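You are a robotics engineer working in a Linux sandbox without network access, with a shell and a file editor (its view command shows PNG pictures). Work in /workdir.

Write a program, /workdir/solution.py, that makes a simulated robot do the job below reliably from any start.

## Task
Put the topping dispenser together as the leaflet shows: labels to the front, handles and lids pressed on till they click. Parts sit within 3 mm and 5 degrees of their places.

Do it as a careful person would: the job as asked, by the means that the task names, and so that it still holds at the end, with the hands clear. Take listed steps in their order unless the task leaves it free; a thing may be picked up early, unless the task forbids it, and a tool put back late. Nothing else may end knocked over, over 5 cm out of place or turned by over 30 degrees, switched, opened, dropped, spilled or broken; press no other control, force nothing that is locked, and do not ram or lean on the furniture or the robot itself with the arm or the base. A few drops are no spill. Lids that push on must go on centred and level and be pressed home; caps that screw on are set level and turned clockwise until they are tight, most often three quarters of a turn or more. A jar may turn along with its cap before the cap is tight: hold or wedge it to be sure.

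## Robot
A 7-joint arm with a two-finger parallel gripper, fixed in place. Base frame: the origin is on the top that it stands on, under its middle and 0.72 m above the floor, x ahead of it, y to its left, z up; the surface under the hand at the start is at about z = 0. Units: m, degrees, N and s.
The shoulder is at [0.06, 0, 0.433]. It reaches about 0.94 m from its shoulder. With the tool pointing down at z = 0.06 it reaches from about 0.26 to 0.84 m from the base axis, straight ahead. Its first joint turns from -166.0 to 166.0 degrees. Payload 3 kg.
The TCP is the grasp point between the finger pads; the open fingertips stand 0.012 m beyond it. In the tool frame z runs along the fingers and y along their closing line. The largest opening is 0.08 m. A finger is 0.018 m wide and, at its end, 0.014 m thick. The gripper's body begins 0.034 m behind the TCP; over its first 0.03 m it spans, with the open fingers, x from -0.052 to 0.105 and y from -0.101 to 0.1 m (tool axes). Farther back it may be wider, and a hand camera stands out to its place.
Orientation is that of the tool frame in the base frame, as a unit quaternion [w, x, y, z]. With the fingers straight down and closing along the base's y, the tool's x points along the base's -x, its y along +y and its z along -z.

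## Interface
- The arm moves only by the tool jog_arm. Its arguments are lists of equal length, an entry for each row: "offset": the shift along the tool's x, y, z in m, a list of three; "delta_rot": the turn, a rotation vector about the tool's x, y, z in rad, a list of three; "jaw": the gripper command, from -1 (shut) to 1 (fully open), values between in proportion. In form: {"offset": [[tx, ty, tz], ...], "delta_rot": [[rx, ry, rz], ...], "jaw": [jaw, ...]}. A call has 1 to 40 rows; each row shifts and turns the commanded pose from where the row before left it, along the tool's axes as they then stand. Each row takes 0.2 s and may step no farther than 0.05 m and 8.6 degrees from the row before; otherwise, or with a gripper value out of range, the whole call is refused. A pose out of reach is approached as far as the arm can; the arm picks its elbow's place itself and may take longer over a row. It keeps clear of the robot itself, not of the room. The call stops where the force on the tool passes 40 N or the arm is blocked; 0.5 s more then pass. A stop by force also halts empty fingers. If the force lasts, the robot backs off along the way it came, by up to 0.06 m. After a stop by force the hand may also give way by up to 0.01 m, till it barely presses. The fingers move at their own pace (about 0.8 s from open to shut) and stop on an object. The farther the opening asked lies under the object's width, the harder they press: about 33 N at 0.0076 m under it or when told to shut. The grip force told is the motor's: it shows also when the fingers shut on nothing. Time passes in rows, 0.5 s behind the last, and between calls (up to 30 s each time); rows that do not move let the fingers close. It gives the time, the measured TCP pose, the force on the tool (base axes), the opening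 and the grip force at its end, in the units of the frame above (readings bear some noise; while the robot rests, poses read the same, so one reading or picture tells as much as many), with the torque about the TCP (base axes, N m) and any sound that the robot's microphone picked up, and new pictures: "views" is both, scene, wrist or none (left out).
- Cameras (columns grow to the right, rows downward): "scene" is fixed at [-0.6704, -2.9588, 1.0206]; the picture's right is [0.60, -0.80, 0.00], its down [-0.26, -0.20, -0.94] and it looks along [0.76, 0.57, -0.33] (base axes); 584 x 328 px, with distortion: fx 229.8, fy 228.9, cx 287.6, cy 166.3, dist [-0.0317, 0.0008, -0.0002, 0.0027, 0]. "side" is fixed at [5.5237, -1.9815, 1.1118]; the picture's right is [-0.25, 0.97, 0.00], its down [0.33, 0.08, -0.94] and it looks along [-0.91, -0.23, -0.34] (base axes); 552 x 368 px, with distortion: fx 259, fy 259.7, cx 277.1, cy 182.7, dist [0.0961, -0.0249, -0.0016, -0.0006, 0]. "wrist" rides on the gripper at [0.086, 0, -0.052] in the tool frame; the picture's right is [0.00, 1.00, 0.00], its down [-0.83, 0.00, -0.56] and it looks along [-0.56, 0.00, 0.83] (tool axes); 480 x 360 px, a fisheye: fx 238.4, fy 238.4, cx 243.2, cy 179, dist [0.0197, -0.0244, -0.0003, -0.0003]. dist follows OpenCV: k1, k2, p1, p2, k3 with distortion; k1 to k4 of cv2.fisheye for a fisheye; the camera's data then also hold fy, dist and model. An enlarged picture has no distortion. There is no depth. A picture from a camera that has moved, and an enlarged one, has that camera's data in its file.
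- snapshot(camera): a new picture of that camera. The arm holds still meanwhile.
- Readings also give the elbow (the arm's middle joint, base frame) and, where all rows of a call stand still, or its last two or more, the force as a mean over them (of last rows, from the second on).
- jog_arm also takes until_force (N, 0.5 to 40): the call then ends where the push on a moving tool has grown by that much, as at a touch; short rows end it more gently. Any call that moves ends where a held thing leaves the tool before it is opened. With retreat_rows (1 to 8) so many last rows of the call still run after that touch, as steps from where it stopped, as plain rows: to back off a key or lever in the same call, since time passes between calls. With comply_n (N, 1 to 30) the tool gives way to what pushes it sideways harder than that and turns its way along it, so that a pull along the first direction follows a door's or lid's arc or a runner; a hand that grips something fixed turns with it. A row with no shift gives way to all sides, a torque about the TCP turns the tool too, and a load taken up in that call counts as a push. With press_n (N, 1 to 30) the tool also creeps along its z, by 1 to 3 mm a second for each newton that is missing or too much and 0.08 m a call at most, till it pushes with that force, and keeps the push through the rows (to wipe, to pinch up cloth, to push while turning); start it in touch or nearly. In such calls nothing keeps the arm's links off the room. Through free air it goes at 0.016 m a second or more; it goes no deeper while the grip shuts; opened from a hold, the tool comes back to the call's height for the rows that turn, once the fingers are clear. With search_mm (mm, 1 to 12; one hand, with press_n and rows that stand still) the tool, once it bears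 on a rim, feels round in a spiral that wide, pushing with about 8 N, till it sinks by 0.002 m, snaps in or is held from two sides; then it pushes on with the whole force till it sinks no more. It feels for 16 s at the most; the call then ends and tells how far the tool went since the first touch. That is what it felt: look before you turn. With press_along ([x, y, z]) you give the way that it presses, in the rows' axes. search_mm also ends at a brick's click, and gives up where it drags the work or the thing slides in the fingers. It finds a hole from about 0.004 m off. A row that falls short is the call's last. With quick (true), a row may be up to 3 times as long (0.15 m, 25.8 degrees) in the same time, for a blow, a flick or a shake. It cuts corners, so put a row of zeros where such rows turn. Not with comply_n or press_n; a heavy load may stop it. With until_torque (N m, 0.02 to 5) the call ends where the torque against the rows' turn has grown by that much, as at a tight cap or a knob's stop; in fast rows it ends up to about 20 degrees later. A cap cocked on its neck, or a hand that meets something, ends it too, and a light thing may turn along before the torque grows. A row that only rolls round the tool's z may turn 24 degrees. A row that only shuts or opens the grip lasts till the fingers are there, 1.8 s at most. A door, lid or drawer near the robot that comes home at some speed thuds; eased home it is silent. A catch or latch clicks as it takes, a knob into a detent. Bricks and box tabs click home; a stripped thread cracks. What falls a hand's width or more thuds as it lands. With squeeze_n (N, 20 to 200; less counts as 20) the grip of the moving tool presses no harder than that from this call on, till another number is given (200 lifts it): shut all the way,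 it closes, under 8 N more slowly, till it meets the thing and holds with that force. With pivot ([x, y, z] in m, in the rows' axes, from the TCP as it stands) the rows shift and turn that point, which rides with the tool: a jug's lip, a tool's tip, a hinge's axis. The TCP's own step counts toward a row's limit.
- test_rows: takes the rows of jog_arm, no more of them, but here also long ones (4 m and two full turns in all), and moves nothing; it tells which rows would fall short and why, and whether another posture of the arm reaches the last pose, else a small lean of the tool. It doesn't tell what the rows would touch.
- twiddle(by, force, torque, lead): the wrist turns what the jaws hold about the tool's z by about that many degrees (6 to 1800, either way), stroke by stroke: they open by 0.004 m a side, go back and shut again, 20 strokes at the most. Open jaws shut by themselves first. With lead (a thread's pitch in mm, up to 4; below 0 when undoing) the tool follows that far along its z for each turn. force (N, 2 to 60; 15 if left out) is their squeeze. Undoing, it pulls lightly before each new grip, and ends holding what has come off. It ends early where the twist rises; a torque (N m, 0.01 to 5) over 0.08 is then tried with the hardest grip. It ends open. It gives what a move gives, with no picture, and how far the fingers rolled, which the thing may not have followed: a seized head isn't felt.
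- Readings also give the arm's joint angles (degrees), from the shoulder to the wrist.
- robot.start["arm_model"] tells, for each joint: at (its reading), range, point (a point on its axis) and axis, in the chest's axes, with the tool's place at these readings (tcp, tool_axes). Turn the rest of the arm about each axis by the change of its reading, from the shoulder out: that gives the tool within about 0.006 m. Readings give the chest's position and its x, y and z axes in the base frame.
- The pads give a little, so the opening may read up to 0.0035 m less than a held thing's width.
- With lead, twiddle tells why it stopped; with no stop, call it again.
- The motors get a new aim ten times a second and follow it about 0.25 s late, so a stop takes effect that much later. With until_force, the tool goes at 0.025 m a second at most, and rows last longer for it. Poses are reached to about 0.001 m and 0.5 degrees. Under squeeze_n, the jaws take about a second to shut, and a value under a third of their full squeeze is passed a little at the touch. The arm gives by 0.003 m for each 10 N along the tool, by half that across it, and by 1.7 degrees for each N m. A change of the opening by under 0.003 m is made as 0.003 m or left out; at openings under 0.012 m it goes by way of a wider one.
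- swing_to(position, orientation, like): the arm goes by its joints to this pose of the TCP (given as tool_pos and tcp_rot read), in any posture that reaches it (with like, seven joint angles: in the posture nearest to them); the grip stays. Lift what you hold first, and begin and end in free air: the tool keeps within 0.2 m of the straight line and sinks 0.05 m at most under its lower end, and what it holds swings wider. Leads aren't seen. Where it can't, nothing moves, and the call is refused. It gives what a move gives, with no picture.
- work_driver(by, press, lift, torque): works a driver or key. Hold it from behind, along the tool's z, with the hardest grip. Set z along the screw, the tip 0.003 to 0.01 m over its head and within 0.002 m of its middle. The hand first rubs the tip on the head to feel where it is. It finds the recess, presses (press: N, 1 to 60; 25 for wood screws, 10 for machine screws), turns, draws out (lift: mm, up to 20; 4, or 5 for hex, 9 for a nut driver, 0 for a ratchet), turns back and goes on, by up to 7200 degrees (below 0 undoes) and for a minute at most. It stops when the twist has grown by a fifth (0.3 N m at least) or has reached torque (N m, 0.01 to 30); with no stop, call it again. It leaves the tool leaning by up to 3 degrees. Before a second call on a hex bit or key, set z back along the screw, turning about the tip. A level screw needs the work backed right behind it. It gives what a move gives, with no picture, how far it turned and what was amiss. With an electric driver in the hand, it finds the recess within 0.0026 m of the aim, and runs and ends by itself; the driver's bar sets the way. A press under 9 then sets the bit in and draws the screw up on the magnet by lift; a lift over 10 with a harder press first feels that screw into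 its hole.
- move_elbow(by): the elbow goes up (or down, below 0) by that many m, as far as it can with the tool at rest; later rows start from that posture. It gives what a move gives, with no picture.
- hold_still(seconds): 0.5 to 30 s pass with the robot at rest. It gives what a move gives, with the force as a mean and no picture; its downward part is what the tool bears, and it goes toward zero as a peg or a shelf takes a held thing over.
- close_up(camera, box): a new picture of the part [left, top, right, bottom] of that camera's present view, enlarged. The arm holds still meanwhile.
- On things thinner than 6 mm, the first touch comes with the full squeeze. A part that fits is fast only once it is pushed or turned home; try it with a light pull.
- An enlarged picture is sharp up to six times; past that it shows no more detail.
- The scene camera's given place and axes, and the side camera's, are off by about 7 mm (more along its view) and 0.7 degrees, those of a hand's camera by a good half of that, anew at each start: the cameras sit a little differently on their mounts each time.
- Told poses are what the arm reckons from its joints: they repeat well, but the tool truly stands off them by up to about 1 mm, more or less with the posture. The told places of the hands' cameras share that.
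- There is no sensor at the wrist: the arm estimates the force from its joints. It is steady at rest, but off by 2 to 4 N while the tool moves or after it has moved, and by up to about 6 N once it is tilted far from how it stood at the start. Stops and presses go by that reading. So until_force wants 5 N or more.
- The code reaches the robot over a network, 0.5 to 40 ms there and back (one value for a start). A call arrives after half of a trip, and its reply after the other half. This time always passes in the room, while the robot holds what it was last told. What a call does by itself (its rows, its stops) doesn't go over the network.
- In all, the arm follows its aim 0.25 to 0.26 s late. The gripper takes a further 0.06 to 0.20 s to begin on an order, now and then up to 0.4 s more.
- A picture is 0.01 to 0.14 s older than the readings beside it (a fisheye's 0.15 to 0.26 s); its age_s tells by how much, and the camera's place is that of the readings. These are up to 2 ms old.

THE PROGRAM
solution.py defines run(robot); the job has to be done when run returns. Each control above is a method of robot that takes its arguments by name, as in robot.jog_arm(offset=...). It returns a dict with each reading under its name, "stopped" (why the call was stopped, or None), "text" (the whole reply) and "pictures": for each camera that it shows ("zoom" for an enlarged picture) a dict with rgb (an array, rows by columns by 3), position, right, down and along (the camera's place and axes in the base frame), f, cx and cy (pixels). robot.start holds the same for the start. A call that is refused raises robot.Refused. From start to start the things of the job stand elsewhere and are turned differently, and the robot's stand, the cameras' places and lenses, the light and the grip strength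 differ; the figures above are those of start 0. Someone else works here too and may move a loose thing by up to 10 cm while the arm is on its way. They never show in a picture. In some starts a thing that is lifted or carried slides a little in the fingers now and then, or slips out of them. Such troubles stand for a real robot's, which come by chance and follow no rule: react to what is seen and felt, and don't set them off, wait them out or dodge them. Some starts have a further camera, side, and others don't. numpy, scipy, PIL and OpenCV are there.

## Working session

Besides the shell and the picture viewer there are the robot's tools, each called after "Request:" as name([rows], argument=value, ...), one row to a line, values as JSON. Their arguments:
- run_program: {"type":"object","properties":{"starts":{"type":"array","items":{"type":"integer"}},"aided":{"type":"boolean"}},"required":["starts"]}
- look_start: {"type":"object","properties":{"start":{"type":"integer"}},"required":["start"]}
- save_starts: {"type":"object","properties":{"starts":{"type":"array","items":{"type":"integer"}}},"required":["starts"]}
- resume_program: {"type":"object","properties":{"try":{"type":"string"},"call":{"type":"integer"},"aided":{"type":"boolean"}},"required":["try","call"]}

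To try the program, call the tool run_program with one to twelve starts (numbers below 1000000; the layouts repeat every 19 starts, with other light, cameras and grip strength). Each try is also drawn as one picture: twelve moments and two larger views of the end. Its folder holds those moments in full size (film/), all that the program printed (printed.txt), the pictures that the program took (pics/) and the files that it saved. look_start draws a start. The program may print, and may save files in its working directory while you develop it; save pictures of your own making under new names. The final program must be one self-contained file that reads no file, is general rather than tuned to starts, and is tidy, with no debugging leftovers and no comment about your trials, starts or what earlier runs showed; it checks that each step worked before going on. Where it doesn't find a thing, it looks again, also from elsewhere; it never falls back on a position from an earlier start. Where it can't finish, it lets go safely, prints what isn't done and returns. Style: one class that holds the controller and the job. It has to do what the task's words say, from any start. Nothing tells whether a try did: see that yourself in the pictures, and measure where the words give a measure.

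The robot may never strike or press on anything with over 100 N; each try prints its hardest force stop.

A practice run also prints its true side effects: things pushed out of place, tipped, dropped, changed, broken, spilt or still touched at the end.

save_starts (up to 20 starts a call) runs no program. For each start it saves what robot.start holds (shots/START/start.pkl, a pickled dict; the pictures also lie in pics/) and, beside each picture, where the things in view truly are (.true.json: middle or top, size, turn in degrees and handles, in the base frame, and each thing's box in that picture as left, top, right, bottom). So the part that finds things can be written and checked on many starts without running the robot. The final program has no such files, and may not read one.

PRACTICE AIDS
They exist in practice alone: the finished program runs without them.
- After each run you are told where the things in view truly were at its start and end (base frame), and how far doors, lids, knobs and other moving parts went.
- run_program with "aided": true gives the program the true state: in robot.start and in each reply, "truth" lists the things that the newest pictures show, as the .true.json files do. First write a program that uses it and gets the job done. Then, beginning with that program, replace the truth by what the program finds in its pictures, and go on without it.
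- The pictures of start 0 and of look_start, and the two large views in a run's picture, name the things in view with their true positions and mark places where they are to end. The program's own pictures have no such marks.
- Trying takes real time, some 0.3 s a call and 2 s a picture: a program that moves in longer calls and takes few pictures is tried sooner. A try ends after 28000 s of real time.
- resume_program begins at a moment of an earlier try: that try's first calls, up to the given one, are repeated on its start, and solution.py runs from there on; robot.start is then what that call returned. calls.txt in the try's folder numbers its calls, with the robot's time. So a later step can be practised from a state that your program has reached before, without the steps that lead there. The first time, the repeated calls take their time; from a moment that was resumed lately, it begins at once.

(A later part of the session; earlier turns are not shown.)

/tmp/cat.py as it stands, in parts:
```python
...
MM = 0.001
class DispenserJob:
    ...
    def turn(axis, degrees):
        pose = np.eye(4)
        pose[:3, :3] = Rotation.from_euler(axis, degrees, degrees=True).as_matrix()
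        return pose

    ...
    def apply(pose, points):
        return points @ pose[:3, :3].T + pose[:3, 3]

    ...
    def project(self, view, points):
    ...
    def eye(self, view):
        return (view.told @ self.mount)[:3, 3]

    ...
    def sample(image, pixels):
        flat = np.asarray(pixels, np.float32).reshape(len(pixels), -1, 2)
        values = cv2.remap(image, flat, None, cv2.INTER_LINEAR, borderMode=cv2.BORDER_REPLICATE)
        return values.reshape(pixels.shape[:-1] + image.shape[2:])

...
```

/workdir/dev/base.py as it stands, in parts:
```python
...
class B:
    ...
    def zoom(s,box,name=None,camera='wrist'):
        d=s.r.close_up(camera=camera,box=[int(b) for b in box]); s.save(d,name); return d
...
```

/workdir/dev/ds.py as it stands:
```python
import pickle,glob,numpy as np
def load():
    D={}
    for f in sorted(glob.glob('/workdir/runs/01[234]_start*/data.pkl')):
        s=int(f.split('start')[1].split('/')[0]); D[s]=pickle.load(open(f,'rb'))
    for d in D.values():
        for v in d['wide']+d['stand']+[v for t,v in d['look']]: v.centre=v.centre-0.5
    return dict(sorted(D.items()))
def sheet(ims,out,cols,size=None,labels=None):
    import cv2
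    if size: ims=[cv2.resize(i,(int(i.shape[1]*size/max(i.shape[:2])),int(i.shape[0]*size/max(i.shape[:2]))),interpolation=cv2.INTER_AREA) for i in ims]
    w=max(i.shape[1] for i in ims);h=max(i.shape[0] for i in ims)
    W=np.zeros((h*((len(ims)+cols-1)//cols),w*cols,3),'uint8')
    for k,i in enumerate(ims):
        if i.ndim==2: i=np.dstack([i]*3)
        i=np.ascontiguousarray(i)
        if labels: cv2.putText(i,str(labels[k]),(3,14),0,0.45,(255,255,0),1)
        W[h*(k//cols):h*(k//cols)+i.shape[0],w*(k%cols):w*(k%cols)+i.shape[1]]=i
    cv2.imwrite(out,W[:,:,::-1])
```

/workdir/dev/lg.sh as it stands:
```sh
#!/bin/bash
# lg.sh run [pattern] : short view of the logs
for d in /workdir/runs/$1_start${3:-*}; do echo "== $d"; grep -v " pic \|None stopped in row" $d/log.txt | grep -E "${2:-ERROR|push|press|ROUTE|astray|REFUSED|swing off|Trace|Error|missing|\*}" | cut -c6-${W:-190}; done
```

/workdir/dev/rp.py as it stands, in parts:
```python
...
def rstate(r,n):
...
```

```bash
cd /workdir; W=170 dev/lg.sh 019 "ERROR|PLAN|ROUTE|label|missing|found"  12 | tail -32;  W=170 dev/lg.sh 019 "." 13 | tail -32;  W=170 dev/lg.sh 019 "." 9 | tail -22
```

```text
 664 label {}
 667 ERROR hopper 0 its label isn't to be seen
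 672 label {}
 674 label {}
 677 label {}
 679 label {}
 681 label {}
 684 ERROR hopper 0 its label isn't to be seen
 688 label {}
 691 label {}
 693 label {}
 696 label {}
 698 label {}
 700 ERROR hopper 0 its label isn't to be seen
 705 label {}
 708 label {}
 710 label {}
 712 label {}
 714 label {}
 717 ERROR hopper 0 its label isn't to be seen
 721 label {}
 724 label {}
 726 label {}
 729 label {}
 731 label {}
 733 ERROR hopper 0 its label isn't to be seen
 738 label {}
 741 label {}
 743 label {}
 746 label {}
 748 label {}
 750 ERROR hopper 0 its label isn't to be seen
 549 missing (wheel)
 580 study wheel 0.69 1.00
 580 found wheel red 0.804 T[4.40 -13.00 -0.3] y-179.4 t90
 580 PLAN wheel 0 wheel fit 0 35.42 [0.342 35.81 0.134 145.10 0 -0]
 588 look wheel 0.65 [-0.5 0.2 -0.3 0 0 -0.3] T[3.90 -12.80 -0.7] y-179.6 t90
 598 look wheel 0.573 [0.1 -0.9 0.5 0 0 0.1] T[4.10 -13.70 -0.2] y-179.5 t90
 600 width 0 [-0.15 0.45 -0.91]
 602 ERROR wheel 0 the fingers missed it
 607 missing (wheel)
 639 study wheel 0.68 1.00
 639 found wheel red 0.792 T[3.70 -13.00 0.1] y-179.5 t90
 639 PLAN wheel 0 wheel fit 0 35.79 [0.342 35.81 0.134 145.10 0 -0]
 647 look wheel 0.643 [0.2 -0.1 -0.7 0 0 -0.1] T[3.90 -13.10 -0.7] y-179.6 t90
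 651 look wheel 0.573 [0.5 -1.00 0.2 0 0 0] T[4.40 -14.10 -0.5] y-179.6 t90
 653 width 0 [-1.72 1.45 -0.44]
 655 ERROR wheel 0 the fingers missed it
 660 missing (wheel)
 692 study wheel 0.711 1.00
 692 found wheel red 0.799 T[4.40 -13.00 -0.4] y-179.6 t90
 692 PLAN wheel 0 wheel fit 0 35.40 [0.342 35.81 0.134 145.10 0 -0]
 700 look wheel 0.649 [-0.7 0.1 -0.4 0 0 -0] T[3.80 -12.90 -0.8] y-179.6 t90
 710 look wheel 0.57 [0.4 -0.9 0.5 0 0 0] T[4.10 -13.80 -0.3] y-179.6 t90
 713 width 0 [-1.40 0.58 -0.38]
 714 ERROR wheel 0 the fingers missed it
 720 missing (wheel)
 752 study wheel 0.67 1.00
 752 found wheel red 0.792 T[4.00 -12.80 -0.3] y179.9 t90
 752 PLAN wheel 0 wheel fit 0 35.63 [0.342 35.81 0.134 145.10 0 -0]
 760 look wheel 0.645 [-0.1 0.1 -0.7 0 0 0.5] T[3.90 -12.70 -1.00] y-179.6 t90
 767 look wheel 0.567 [0.4 -1.00 0.7 0 0 -0] T[4.30 -13.70 -0.3] y-179.6 t90
 770 width 0 [-0.49 -0.73 0.08]
 771 ERROR wheel 0 the fingers missed it
 506 found wheel red 0.761 T[5.80 -12.60 -0.3] y-179.4 t90
 506 PLAN wheel 1 wheel fit 0 32.31 [0.326 53.68 0.135 133.89 0 -0]
 514 look wheel 0.607 [-0.3 0 -0.1 0 0 -0.4] T[5.40 -12.60 -0.5] y-179.8 t90
 524 look wheel 0.597 [-0.2 -0.3 0.1 0 0 0.2] T[5.20 -12.90 -0.4] y-179.6 t90
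 526 width 0 [-0.05 0.05 0.56]
 528 ERROR wheel 1 the fingers missed it
 533 missing (wheel)
 565 study wheel 0.696 1.00
 565 found wheel red 0.772 T[5.80 -12.70 -0.3] y-179.7 t90
 565 PLAN wheel 1 wheel fit 0 32.31 [0.326 53.68 0.135 133.89 0 -0]
 573 look wheel 0.638 [-0.6 0.8 0.1 0 0 0.1] T[5.20 -11.90 -0.2] y-179.6 t90
 577 look wheel 0.581 [-0.1 -1.00 -0.3 0 0 0] T[5.10 -13.00 -0.5] y-179.6 t90
 580 width 0 [-0.49 -0.76 0.92]
 581 ERROR wheel 1 the fingers missed it
 586 missing (wheel)
 618 study wheel 0.671 1.00
 618 found wheel red 0.777 T[5.80 -12.80 -0.4] y-179.8 t90
 618 PLAN wheel 1 wheel fit 0 32.31 [0.326 53.68 0.135 133.89 0 -0]
 625 look wheel 0.633 [-0.6 0.7 0.1 0 0 0.1] T[5.20 -12.10 -0.3] y-179.7 t90
 630 look wheel 0.656 [-0.3 -0.1 -0.2 0 0 0] T[4.90 -12.20 -0.5] y-179.7 t90
 632 width 0 [-0.3 1.18 0.88]
 633 ERROR wheel 1 the fingers missed it
```

```bash
cd /workdir; cat dev/sh.py dev/rp.py; W=170 dev/lg.sh 019 "wheel" 13 | head -22; grep -n -A1 "study wheel" runs/019_start13/log.txt | grep pic | head -5; grep -A1 "study wheel" runs/019_start9/log.txt | head -8;  grep -A1 "look wheel" runs/019_start13/log.txt | head -8
```

```text
import sys,glob,cv2
sys.path.insert(0,'/workdir/dev')
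from ds import sheet
# usage: sh.py size cols run:n,n,n ...
size,cols=int(sys.argv[1]),int(sys.argv[2]); ims=[];lab=[]
for a in sys.argv[3:]:
    run,ns=a.split(':')
    d=glob.glob('/workdir/runs/%s_start%s'%tuple(run.split('_')))[0]
    for n in ns.split(','):
        for f in sorted(glob.glob(d+('/d%03d_*.jpg'%int(n) if n.isdigit() else '/d*_%s*.jpg'%n))):
            ims.append(cv2.imread(f)[:,:,::-1]); lab.append(run+' '+f.split('/')[-1][:-4])
sheet(ims,'/tmp/a.png',cols,size,lab)
from off import *
import json,pickle
def rdir(r): return glob.glob('/workdir/runs/%s_start%s'%tuple(r.split('_')))[0]
def rjob(r): return Job(SimpleNamespace(start=pickle.load(open(rdir(r)+'/start.pkl','rb'))))
def rviews(j,r,cam='wrist'):
    out=[]
    for f in sorted(glob.glob(rdir(r)+'/pics/*_%s.json'%cam)):
        p=json.load(open(f)); p['rgb']=cv2.imread(f[:-4]+'png')[:,:,::-1].copy()
        v=j.read_picture(p); v.tool=v.told@np.linalg.inv(j.LENS); v.opening=0.08; v.name=f.split('/')[-1]; out.append(v)
    return out
def rstate(r,n):
    j=rjob(r); d=pickle.load(open(rdir(r)+'/d%03d.pkl'%n,'rb')); j.mount=d['mount']; j.grip=d['grip']; j.things=[]
    for k,c,P,slot,held in d['things']:
        t=j.thing(k,c,P); t.slot=slot; j.things.append(t)
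        if held: j.held=t
        if k=='stand': j.stand=t
    v=SimpleNamespace(**d['view']); j.tool=v.tool; j.reading=dict(j.reading,grip_width=v.opening)
    return j,v,d
== /workdir/runs/019_start13
  82 study wheel 0.719 1.00
  82 found wheel red 0.815 T[0.7 -0.1 -0.8] y0.1 t90
  86 study wheel 0.656 1.00
  86 found wheel red 0.811 T[4.10 -14.00 -0.6] y-179.8 t90
 343 PLAN wheel 0 wheel fit 0 35.76 [0.342 35.81 0.134 145.10 0 -0]
 350 look wheel 0.648 [-0.4 1.00 -0.2 0 0 0.2] T[3.70 -13.00 -0.8] y-179.6 t90
 359 look wheel 0.564 [0.5 -1.00 0.6 0 0 0] T[4.20 -13.90 -0.2] y-179.6 t90
 363 ERROR wheel 0 the fingers missed it
 368 missing (wheel)
 401 study wheel 0.656 1.00
 401 found wheel red 0.797 T[4.40 -12.70 -0.4] y-179.9 t90
 401 PLAN wheel 0 wheel fit 0 35.40 [0.342 35.81 0.134 145.10 0 -0]
 410 look wheel 0.647 [-0.6 -0 -0.5 0 0 0.4] T[3.80 -12.70 -0.9] y-179.5 t90
 420 look wheel 0.576 [0.4 -1.10 0.5 0 0 -0.2] T[4.20 -13.80 -0.4] y-179.7 t90
 423 ERROR wheel 0 the fingers missed it
 429 missing (wheel)
 460 study wheel 0.666 1.00
 460 found wheel red 0.8 T[3.90 -12.90 0] y-179.5 t90
 460 PLAN wheel 0 wheel fit 0 35.70 [0.342 35.81 0.134 145.10 0 -0]
 469 look wheel 0.652 [-0 -0.1 -0.9 0 0 -0] T[3.90 -12.90 -0.8] y-179.6 t90
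 479 look wheel 0.568 [0.2 -0.9 0.6 0 0 0] T[4.10 -13.80 -0.3] y-179.5 t90
17-  91   82    pic 3
20-  95   86    pic 4
104- 382  401    pic 27
115- 421  460    pic 30
126- 458  520    pic 33
  88   73 study wheel 0.68 1.00
  88   73    pic 3
--
  93   79 study wheel 0.677 1.00
  93   79    pic 4
--
 263  275 study wheel 0.674 1.00
 263  275    pic 21
 349  350 look wheel 0.648 [-0.4 1.00 -0.2 0 0 0.2] T[3.70 -13.00 -0.8] y-179.6 t90
 349  350    pic 25
 355  359 look wheel 0.564 [0.5 -1.00 0.6 0 0 0] T[4.20 -13.90 -0.2] y-179.6 t90
 355  359    pic 26
--
 387  410 look wheel 0.647 [-0.6 -0 -0.5 0 0 0.4] T[3.80 -12.70 -0.9] y-179.5 t90
 387  410    pic 28
 393  420 look wheel 0.576 [0.4 -1.10 0.5 0 0 -0.2] T[4.20 -13.80 -0.4] y-179.7 t90
```

```bash
cd /workdir; python3 dev/sh.py 480 3 019_13:3,4,25,26 019_9:3,4
```

```text
(no output)
```

View /tmp/a.png

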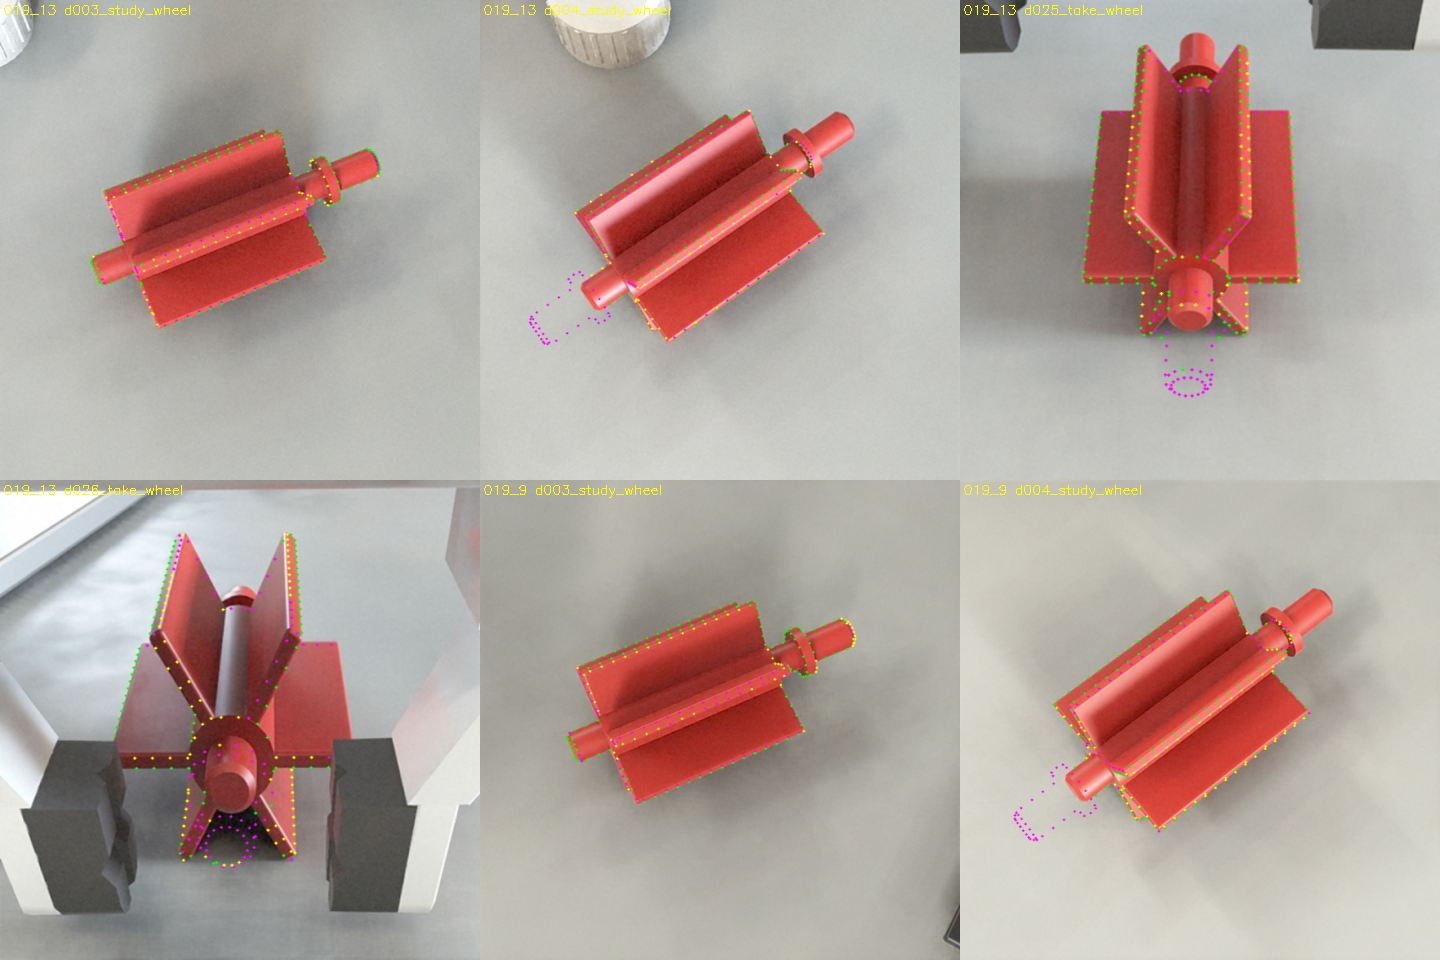

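```bash
cd /workdir; ls runs/019_start10/*lid*.jpg; python3 dev/sh.py 480 3 019_10:take_lid,align_lid | head
```

```text
runs/019_start10/d007_study_lid.jpg
runs/019_start10/d008_study_lid.jpg
runs/019_start10/d050_take_lid.jpg
runs/019_start10/d051_take_lid.jpg
runs/019_start10/d052_align_lid.jpg
runs/019_start10/d053_align_lid.jpg
runs/019_start10/d054_take_lid.jpg
runs/019_start10/d055_take_lid.jpg
runs/019_start10/d056_align_lid.jpg
runs/019_start10/d057_align_lid.jpg
runs/019_start10/d058_align_lid.jpg
runs/019_start10/d059_align_lid.jpg
runs/019_start10/d060_align_lid.jpg
```

View /tmp/a.png

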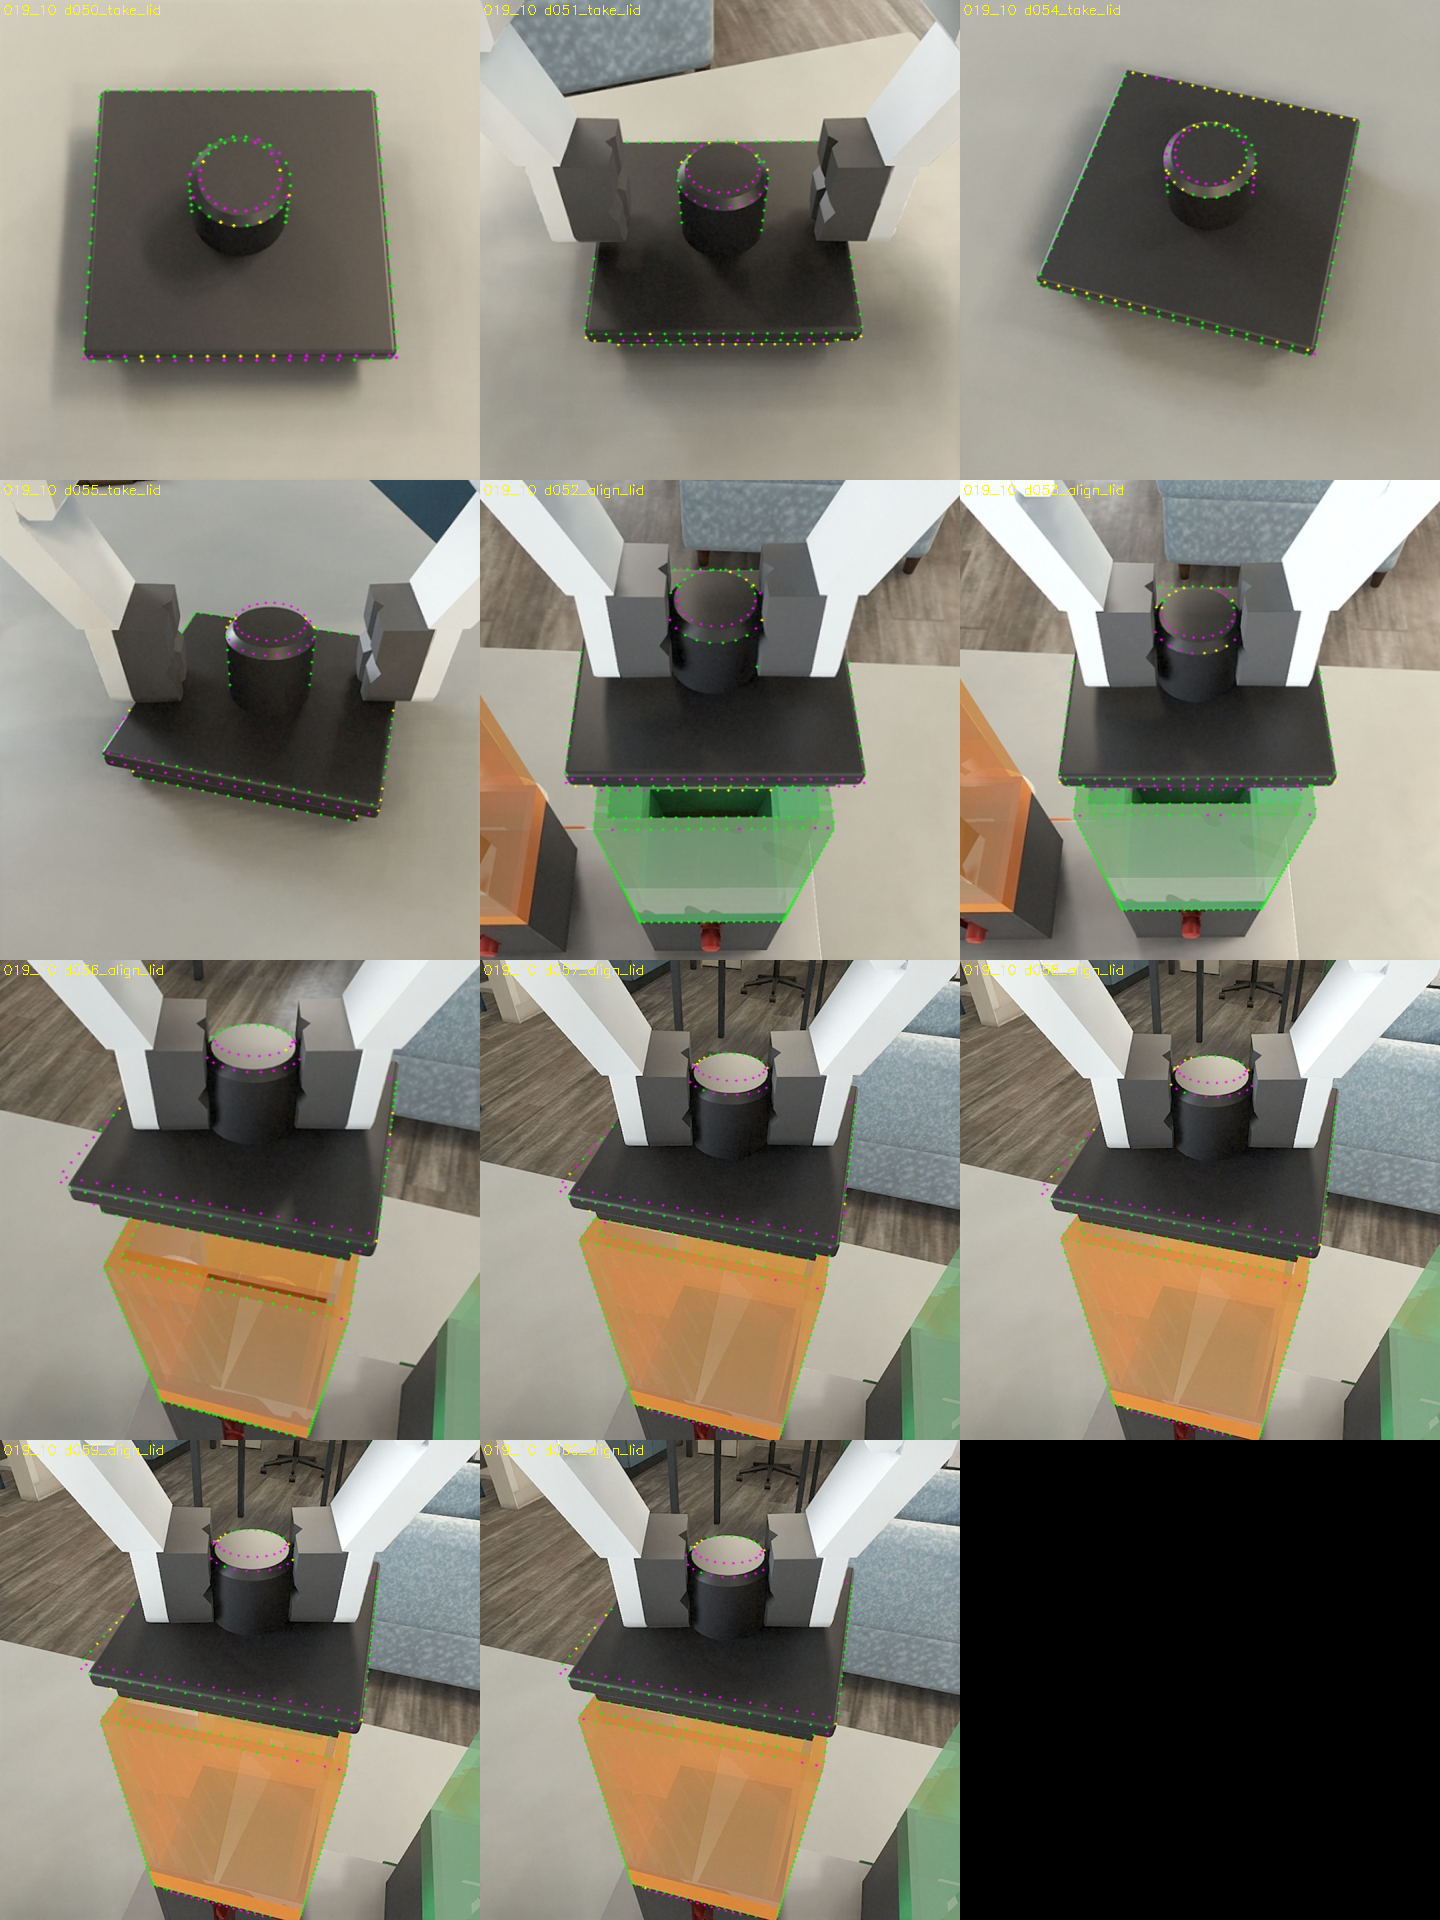

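```bash
cd /workdir; W=170 dev/lg.sh 019 "."  12 | grep -n "" | sed -n '1,30p;95,125p'; ls runs/019_start12/ | tail -8; ls runs/019_start12/pics | tail -3; ls runs/019_start12/ | grep -v "^d0"
```

```text
1:== /workdir/runs/019_start12
2:  19 stand (([0.442 -0.03] 0.449) ([0.751 -0.963] 0.392))
3:  19 leaflet (([0.58 0.593] 0.327) ([0.668 0.684] 0.41) ([0.668 0.678] 0.379) ([0.334 0.233] 0.488))
4:  19 leaflet 0.488 T-
5:  19 leaflet 0.41 T-
6:  48 calibrate 4 0.862 [-1.12 5.53 6.95 -0.555 1.53 -1.96]
7:  48 calibrate 0.795 [0.055 3.54 8.01 -6.89 -2.74 11.95] T[-0.7 -0.2 -0.4] y0.1 t0
8:  48 strips 44.42
9:  48 leaflet (([0.338 0.24] 0.83) ([0.256 -0.303] 0.451) ([0.553 0.56] 0.348) ([0.118 -0.436] 0.493))
10:  48 leaflet 0.83 T[17.30 -11.20 -0.5] y-0.6 t0
11:  61 study hopper 0.751 1.00
12:  61 found hopper green 0.647 T[-0.6 0.5 -2.10] y90.2 t0
13:  68 study hopper 0.916 1.00
14:  68 found hopper orange 0.703 T[-0.6 0.2 -1.80] y179.5 t0
15:  74 study wheel 0.764 1.00
16:  74 found wheel red 0.786 T[-0.3 -0.5 0.1] y-0.4 t90
17:  80 study wheel 0.773 1.00
18:  80 found wheel red 0.604 T[-0.2 -0.6 -0.2] y0.1 t90
19:  90 study chute 0.867 1.00
20:  90 found chute black 0.767 T[-1.10 0.3 -1.70] y-0.5 t0
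21:  94 study chute 0.793 1.00
22:  94 found chute black 0.762 T[-1.50 0.1 -1.20] y0.0 t0
23: 102 study lid 0.839 1.00
24: 102 found lid black 0.796 T[0 0.8 -1.30] y-0.4 t0
25: 109 study lid 0.135 0
26: 109 found lid black 0.649 T[-605.70 -83.60 -0.1] y-12.9 t0
27: 119 study lid 0.765 1.00
28: 119 found lid black 0.632 T[-1.00 -0 -1.40] y-0.6 t0
29: 129 study handle 0.798 1.00
30: 129 found handle white 0.71 T[-0.8 -0.1 -0.2] y5.0 t0
95: 439 look handle 0.786 [-0.3 0 -0.1 0 0 0] T[-1.30 0.3 -0.6] y57.0 t0
96: 441 width 0.0308 [0.87 0.43 0.2]
97: 451 grip handle 0.818 [0.7 -0.3 0.1 0 0.8 0.1] 0.804 [0.8 -0.3 0.1 0 1.10 0.1] T[-0.5 0.2 -1.50] y78.9 t72
98: 456 put handle [-0 -0.4 -0.8 0.4 0 -0.1] [-0.07 2.27 0.83]
99: 460 PLAN handle 0 handle fit 10 27.20 [0.464 -5.60 0.134 43.65 0 10.00]
100: 471 look handle 0.596 [-6.90 0.9 0.1 0 0 1.80] T[1.00 0.9 0.2] y-0.3 t89
101: 477 look handle 0.681 [-0.4 0.3 -0.9 -0 -0 -1.60] T[0.6 1.20 -0.7] y-2.0 t89
102: 478 width 0.0312 [-0.15 1.66 2.78]
103: 487 grip handle 0.372 [0.5 -0.1 0.4 -0 0.5 0.6] 0.72 [-0.6 -0.1 2.10 0 -1.90 0.8] T[-1.30 -0.8 0.5] y-1.3 t89
104: 487 mate chute 0.892 [0 0.3 0.9 0 0 0.4] T[-1.20 -0.4 -0.5] y0.4 t0
105: 493 grip handle 0.607 [0.1 -0.1 0.1 -0 0.2 0.2] 0.64 [-0.2 -0.3 0.3 0 0.5 0.7] T[-0.6 0.2 -1.40] y1.3 t91
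106: 493 mate chute 0.862 [0 0.5 0.3 0 0 0] T[-1.50 -0.7 -0.2] y0.4 t0
107: 502   * snap None [4.53 2.14 -0.48]
108: 502 push 0.088 [-0.4 -0.1 -0.2 -0.1 0.3 -0.1] [4.53 2.14 -0.48] snap T[-1.00 -0.4 -1.30] y0.4 t90 rel[-50.20 -38.20 131.00] -180
109: 511 seated handle T[-0.6 -0.8 -0.1] y0.4 t90 rel[-49.20 -40.20 130.00] -180
110: 511 label {0:0.195}
111: 515 swing off [-50.00 -3.00 -1.00 156.00 25.00 29.00 67.00] (-36.90 -3.20 -14.20 156.50 23.90 28.80 67.60)
112: 517 label {0:0.195 1:0.623}
113: 517 label T[-0.6 0.2 -1.80] y-90.5 t0
114: 517 PLAN hopper 1 hopper fit 0 0.00774 [0.36 0.422 0.231 -52.28 0 0]
115: 523 look hopper 0.11 [4.00 5.70 0.7 0 0 1.10] T[-89.60 -25.10 -1.20] y-90.4 t0
116: 523 ERROR hopper 1 it isn't where it lay
117: 528 missing (hopper)
118: 571 study hopper 0.916 1.00
119: 571 found hopper orange 0.639 T[-0.7 0.2 -1.50] y179.8 t0
120: 571 label {2:0.876}
121: 571 label T[-0.7 0.2 -1.50] y-0.2 t0
122: 571 PLAN hopper 1 hopper fit 0 0.00395 [0.36 0.422 0.231 -52.28 0 0]
123: 578 look hopper 0.914 [-0.1 0.5 0.2 0 0 -0.1] T[-0.7 0.7 -1.30] y-0.3 t0
124: 588 look hopper 0.804 [-0.3 0 -0.2 0 0 0] T[-1.00 0.7 -1.50] y-0.3 t0
125: 590 width 0.056 [0.2 1.93 0.58]
d048_align_hopper.jpg
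film
film.png
log.txt
pics
printed.txt
solution.py
start.pkl
533_zoom.png
536_zoom.json
536_zoom.png
calls.txt
film
film.png
log.txt
pics
printed.txt
solution.py
start.pkl
```

```bash
cd /workdir; W=170 dev/lg.sh 019 "."  12 | sed -n '126,140p'; grep -n "close_up" runs/019_start12/calls.txt | awk '{print $1,$2,$3,$4,$5,$6}' | sed -n '38,60p'; cat dev/ds.py | head -40; cat dev/off.py
```

```text
 600 grip hopper 0.453 [-0.4 -0.5 -0.5 0.5 -0.7 0.6] 0.82 [-0.6 -0.5 -1.00 0 0.2 -0] T[-1.10 0.4 -1.30] y-0.7 t0
 600 mate chute 0.719 [-0.5 -0.2 -1.20 0 0 0] T[0 -0.6 -1.40] y0.2 t0
 606 grip hopper 0.826 [-0.7 -0.1 0.4 0.1 -0.1 -0.1] 0.829 [-0.7 -0.1 0.4 0.1 -0.1 -0.1] T[-0.6 -0.7 -1.00] y0.1 t0
 606 mate chute 0.695 [-0.2 -0.3 -0 0 0 0] T[0.4 -0.6 -1.40] y0.2 t0
 614 push 0.244 [-0 -0.6 0.2 -0.1 0.2 -0.1] [1.00 0.4 0.6]  T[-0.1 -1.40 -1.50] y0.1 t0 rel[51.00 2.00 199.00] 0
 618 seated hopper T[-0.6 -1.60 -1.80] y0.2 t0 rel[51.00 2.00 199.00] 0
 618 label {}
 623 label {}
 626 label {}
 628 label {}
 630 label {}
 633 ERROR hopper 0 its label isn't to be seen
 638 label {}
 641 label {}
 643 label {}
221:221 398.1 s close_up  
224:224 401.3 s close_up  
241:241 428.8 s close_up  
247:247 438.7 s close_up  
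253:253 450.7 s close_up  
262:262 470.9 s close_up  
265:265 476.7 s close_up  
271:271 487.2 s close_up  
276:276 493.1 s close_up  
291:291 517.1 s close_up  
295:295 522.6 s close_up  
319:319 570.9 s close_up  
323:323 578.3 s close_up  
329:329 588.1 s close_up  
335:335 599.5 s close_up  
340:340 605.6 s close_up  
350:350 623.2 s close_up  
353:353 625.7 s close_up  
356:356 628.0 s close_up  
359:359 630.4 s close_up  
362:362 632.7 s close_up  
368:368 640.7 s close_up  
371:371 643.1 s close_up  
import pickle,glob,numpy as np
def load():
    D={}
    for f in sorted(glob.glob('/workdir/runs/01[234]_start*/data.pkl')):
        s=int(f.split('start')[1].split('/')[0]); D[s]=pickle.load(open(f,'rb'))
    for d in D.values():
        for v in d['wide']+d['stand']+[v for t,v in d['look']]: v.centre=v.centre-0.5
    return dict(sorted(D.items()))
def sheet(ims,out,cols,size=None,labels=None):
    import cv2
    if size: ims=[cv2.resize(i,(int(i.shape[1]*size/max(i.shape[:2])),int(i.shape[0]*size/max(i.shape[:2]))),interpolation=cv2.INTER_AREA) for i in ims]
    w=max(i.shape[1] for i in ims);h=max(i.shape[0] for i in ims)
    W=np.zeros((h*((len(ims)+cols-1)//cols),w*cols,3),'uint8')
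    for k,i in enumerate(ims):
        if i.ndim==2: i=np.dstack([i]*3)
        i=np.ascontiguousarray(i)
        if labels: cv2.putText(i,str(labels[k]),(3,14),0,0.45,(255,255,0),1)
        W[h*(k//cols):h*(k//cols)+i.shape[0],w*(k%cols):w*(k%cols)+i.shape[1]]=i
    cv2.imwrite(out,W[:,:,::-1])
import sys,glob,numpy as np,cv2,time
sys.path.insert(0,'/workdir/dev')
from ds import load,sheet
from types import SimpleNamespace
def source():
    return ''.join(open(f).read() for f in sorted(glob.glob('/workdir/src/*.py')))
NS={}
exec(compile(source(),'/tmp/cat.py','exec'),NS); open('/tmp/cat.py','w').write(source())
Job=NS['DispenserJob']; MM=0.001
Job.log=lambda self,*a:None
def job(d):
    return Job(SimpleNamespace(start=d['start']))
KIND={'dispenser stand':'stand','chute':'chute','paddle wheel':'wheel','green hopper':'hopper','orange hopper':'hopper','dispenser handle':'handle','hopper lid':'lid','leaflet':'leaflet'}
def tpose(j,t):
    k=KIND[t['name']]
    return j.shift(t['centre'][0],t['centre'][1],0.018 if k=='wheel' else 0)@j.turn('z',t['yaw'])
def draw(j,v,items,scale=2,screens=(),gamma=0.7):
    im=cv2.resize((255*(v.rgb/255.)**gamma).astype('uint8'),None,fx=scale,fy=scale,interpolation=cv2.INTER_CUBIC)
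    for shape,pose in items:
        idx,n,w=j.edges(v,shape,pose,[*screens,*j.hand(v)])
        if not len(idx): continue
        p=j.project(v,j.apply(pose,shape.points[idx])); m,c=j.find_edges(v,p,n,2)
        for q,mm,cc in zip(p,m,c):
            col=(0,255,0) if abs(mm)<0.8 and cc>0.3 else (255,255,0) if abs(mm)<1.5 and cc>0.3 else (255,0,255)
            cv2.circle(im,tuple(int(round(x*8)) for x in (q+0.5)*scale-0.5),8,col,-1,cv2.LINE_AA,3)
    return im[::-1,::-1]
def err(j,a,b):
    s=j.between(a,b); return np.r_[s[:3]*1000,np.degrees(s[3:])]
np.set_printoptions(precision=2,suppress=True,linewidth=170)
```

```bash
cd /workdir; python3 - <<'E'
import sys; sys.path.insert(0,'dev')
from ds import sheet
import cv2,glob
d='runs/019_start12/'
fs=[glob.glob(d+'d001*jpg')[0],glob.glob(d+'d002*jpg')[0]]+sorted(glob.glob(d+'pics/*zoom.png'),key=lambda f:int(f.split('/')[-1].split('_')[0]))
nums={int(f.split('/')[-1].split('_')[0]):f for f in fs[2:]}
print(sorted(nums))
sel=fs[:2]+[nums[n] for n in sorted(nums) if 285<n<360]
sheet([cv2.imread(f)[::(1 if 'jpg' in f else -1),::(1 if 'jpg' in f else -1),::-1] for f in sel],'/tmp/a.png',4,380,[f.split('/')[-1] for f in sel])
E
```

```text
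[24, 28, 32, 35, 39, 44, 48, 53, 58, 62, 66, 71, 78, 83, 89, 95, 100, 107, 114, 119, 132, 139, 146, 151, 164, 171, 178, 183, 196, 199, 205, 211, 224, 228, 235, 246, 250, 257, 260, 278, 285, 291, 301, 304, 311, 316, 332, 336, 362, 366, 372, 379, 384, 394, 397, 400, 404, 407, 413, 416, 419, 422, 425, 431, 434, 437, 441, 444, 450, 453, 456, 459, 462, 468, 471, 474, 477, 481, 487, 490, 493, 496, 499, 505, 508, 511, 514, 517, 524, 527, 530, 533, 536]
```

View /tmp/a.png

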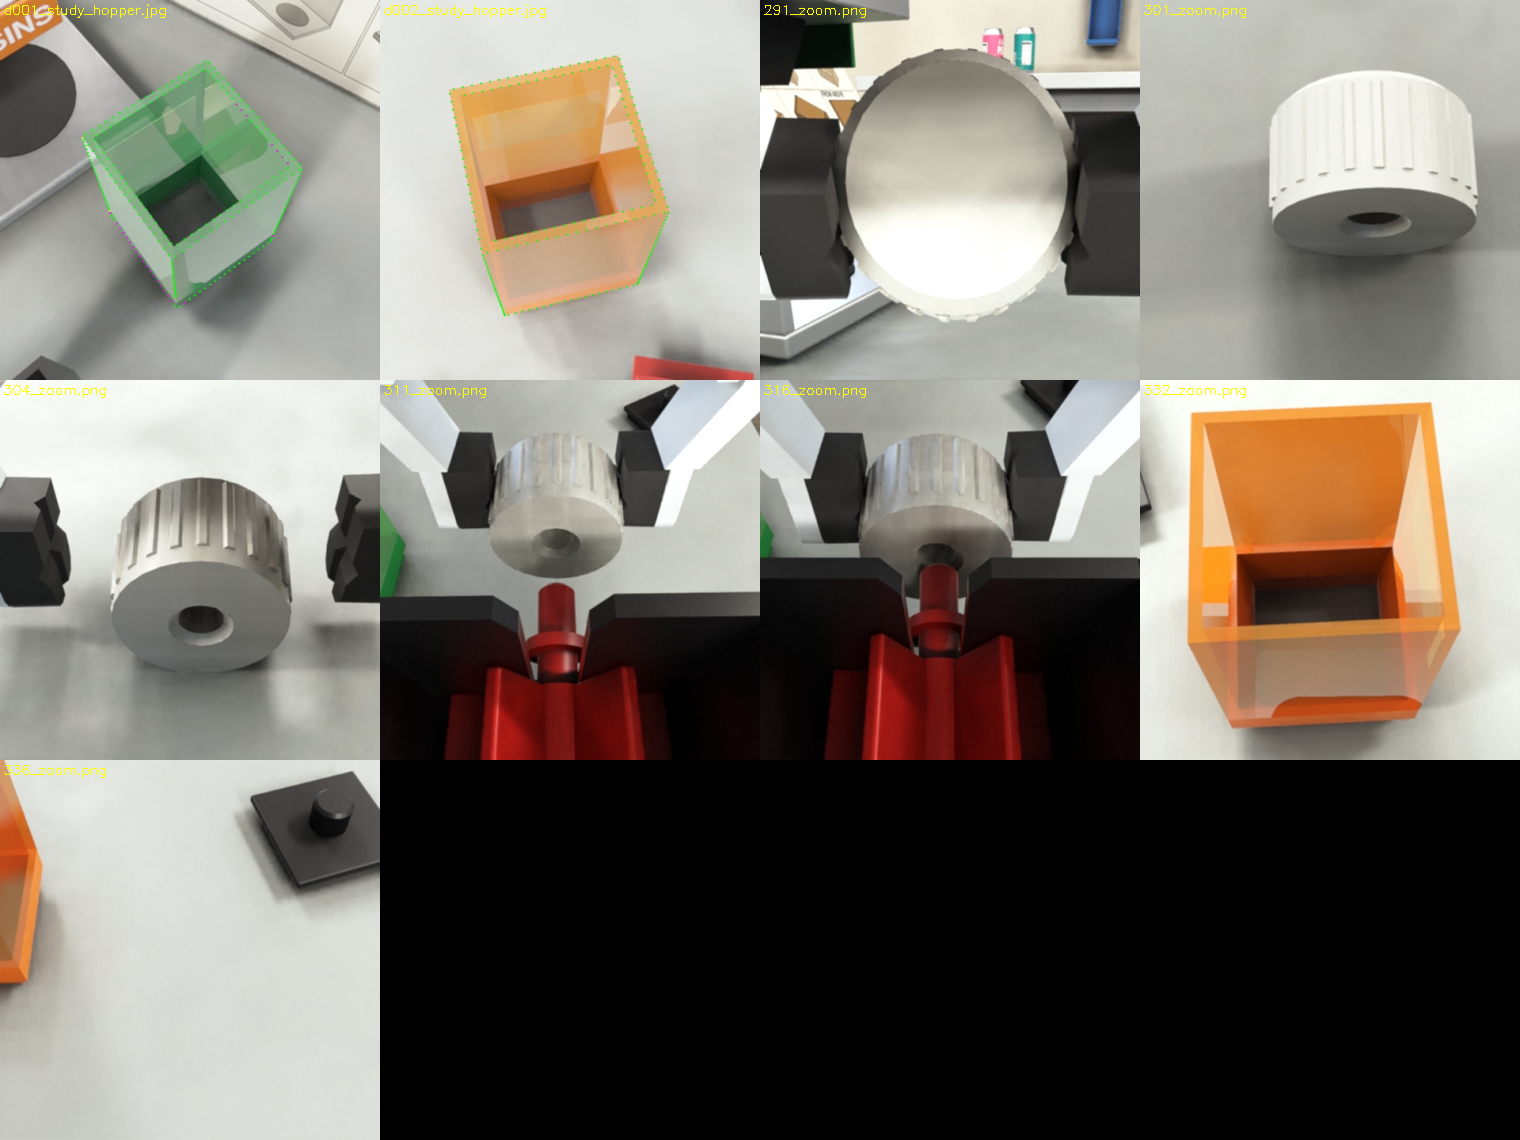

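```bash
cd /workdir; cat > dev/t20.py <<'E'
from rp import *
import pickle
ims=[];lab=[]
for f in sorted(glob.glob('runs/01[5-9]_start*/d*_hopper.jpg')):
    r=f.split('/')[1].replace('start',''); n=int(f.split('/')[-1][1:4])
    try: j,v,d=rstate(r,n)
    except Exception as e: continue
    kind,pose=d['items'][0]
    if kind!='hopper': continue
    ts=[t for t in d['truth'] if 'hopper' in t['name'] and 'lid' not in t['name']]
    if not ts: continue
    t=min(ts,key=lambda t:np.linalg.norm(t['centre'][:2]-pose[:2,3]))
    if np.linalg.norm(t['centre'][:2]-pose[:2,3])>0.006: continue
    P=max((pose@j.turn('z',a) for a in range(0,360,90)),key=lambda q:np.sum(q[:3,:3]*j.turn('z',t['yaw'])[:3,:3]))
    for k in range(4):
        S=P@j.turn('z',90*k)
        xs,zs=np.meshgrid(np.arange(-30,30,.5),np.arange(98,8,-.5))
        pts=j.apply(S,np.dstack([xs,-28.2+0*xs,zs])*MM)
        ray=j.eye(v)-pts[75,60]; c=-S[:3,1]@ray/np.linalg.norm(ray)
        if c>0.15 or (c<-0.3 and k==0):
            ims.append(j.sample(v.rgb,j.project(v,pts))); lab.append('%s%d %.2f'%('L' if k==0 else '-',n,c))
print(len(ims))
sheet(ims[:72],'/tmp/a.png',12,None,lab)
E
cd /workdir && PYTHONPATH=dev python3 dev/t20.py
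```

```text
Traceback (most recent call last):
  File "/workdir/dev/t20.py", line 1, in <module>
    from rp import *
  File "/workdir/dev/rp.py", line 1, in <module>
    from off import *
  File "/workdir/dev/off.py", line 1, in <module>
    import sys,glob,numpy as np,cv2,time
ModuleNotFoundError: No module named 'cv2'
```

View /tmp/a.png

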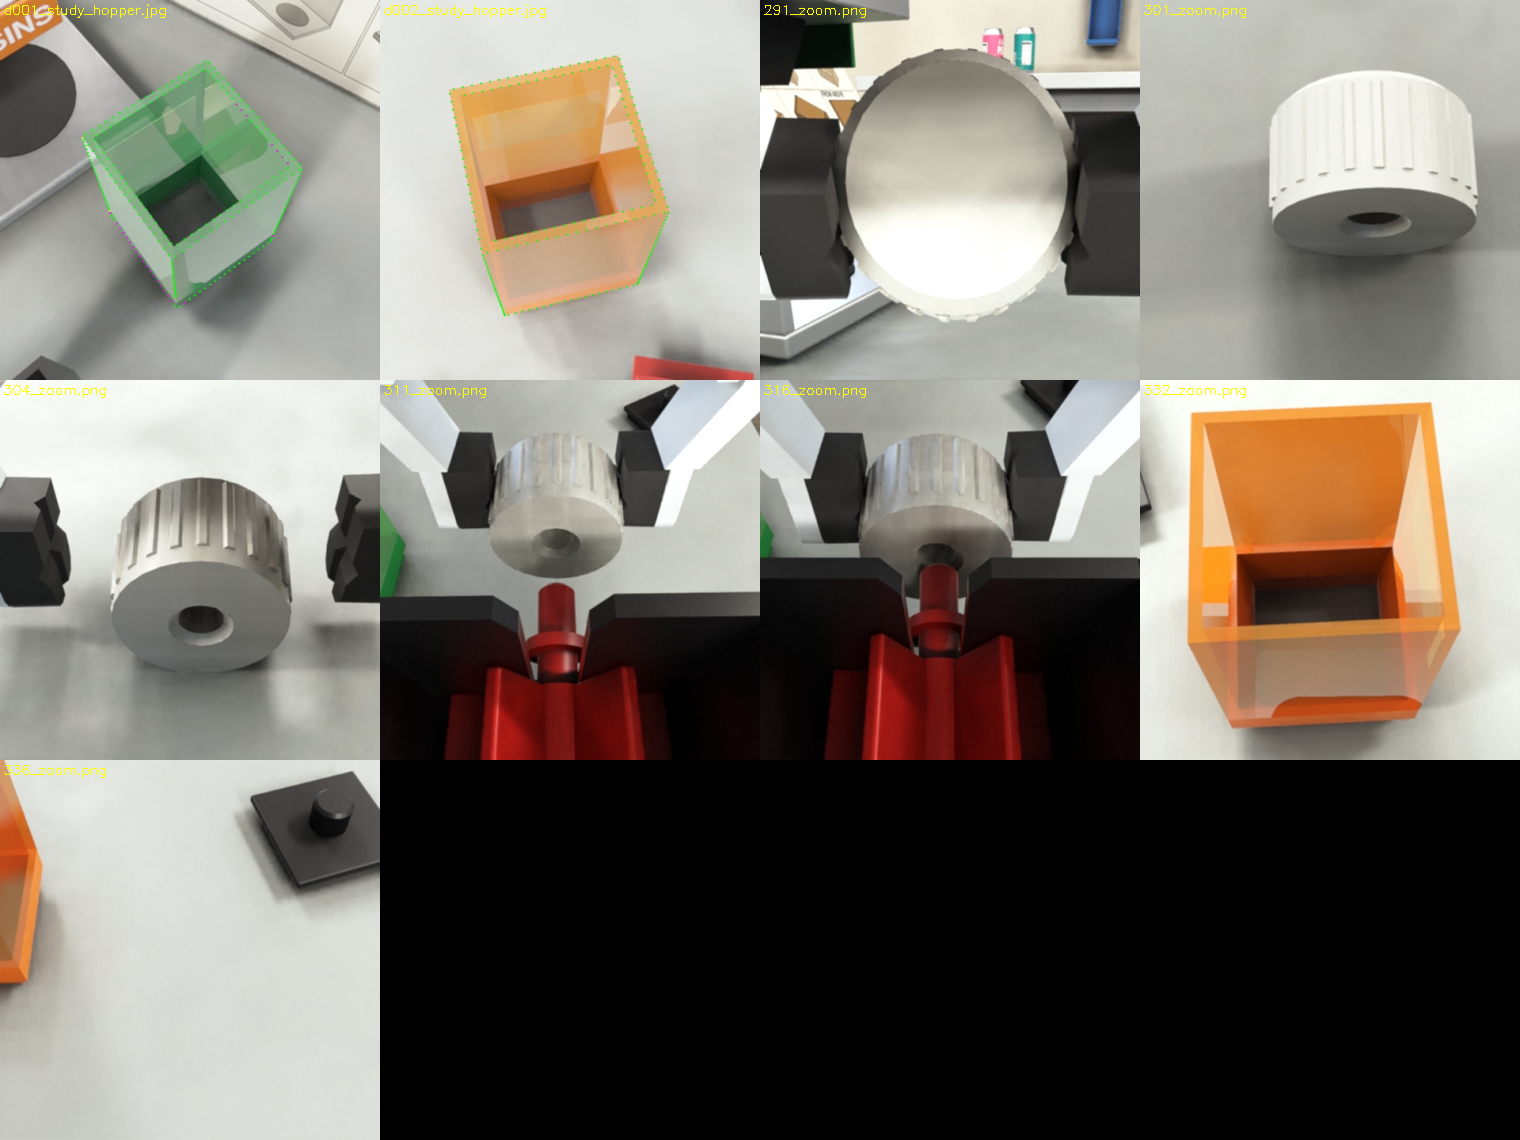

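```bash
cd /workdir && python3 dev/t20.py
```

```text
42
```

View /tmp/a.png

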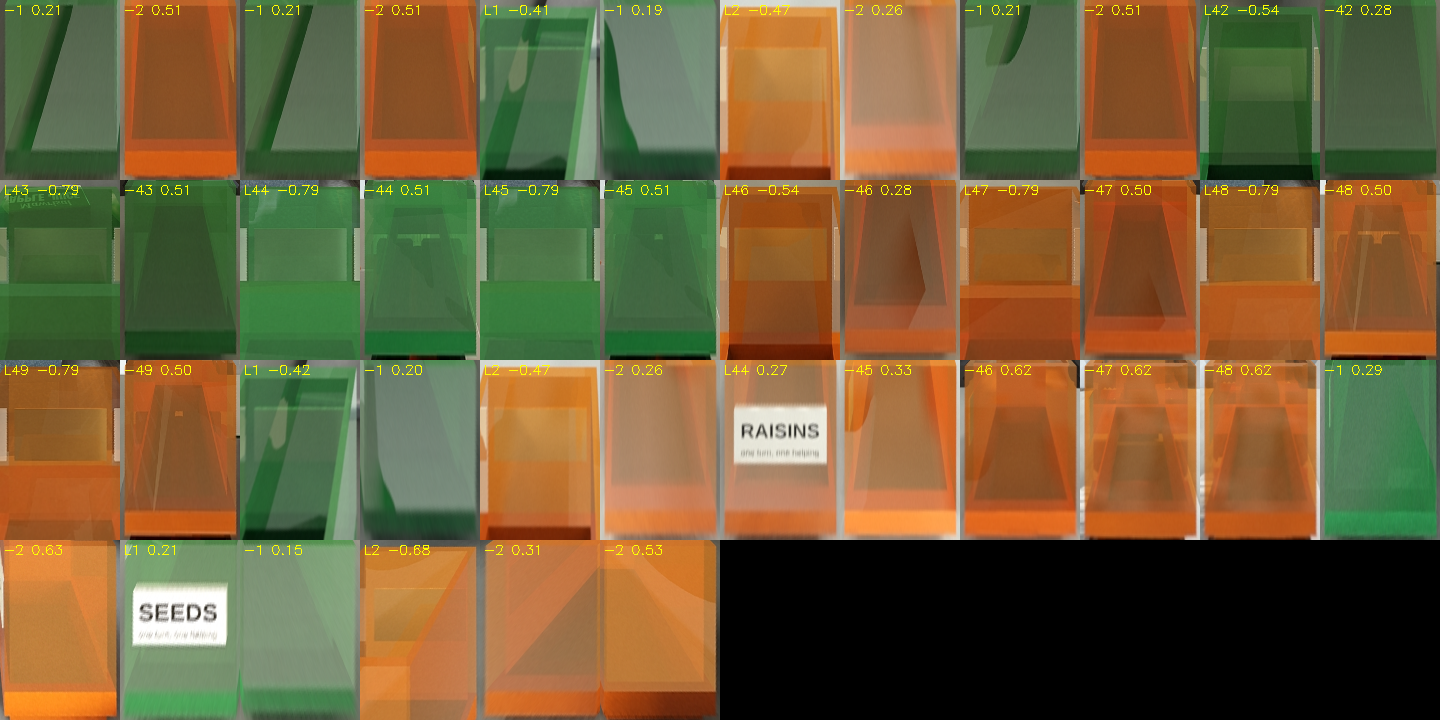

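```bash
cd /workdir && python3 - <<'E'
import sys; sys.path.insert(0,'dev')
from rp import *
ims=[]
for n in (55,56,52):
    j,v,d=rstate('019_10',n)
    P=d['items'][0][1]
    p=j.project(v,j.apply(P,j.shapes['lid'].corners)); lo=np.maximum(p.min(0)-15,0).astype(int); hi=(p.max(0)+15).astype(int)
    im=v.rgb[lo[1]:hi[1],lo[0]:hi[0]][::-1,::-1]
    ims.append(cv2.resize((255*(im/255.)**0.45).astype('uint8'),None,fx=3,fy=3,interpolation=cv2.INTER_CUBIC)); print(v.rgb.shape,v.f)
sheet(ims,'/tmp/a.png',2,760)
E
```

```text
(448, 448, 3) 397.5836970344016
(428, 428, 3) 420.2801138926276
(432, 432, 3) 433.8090166123373
```

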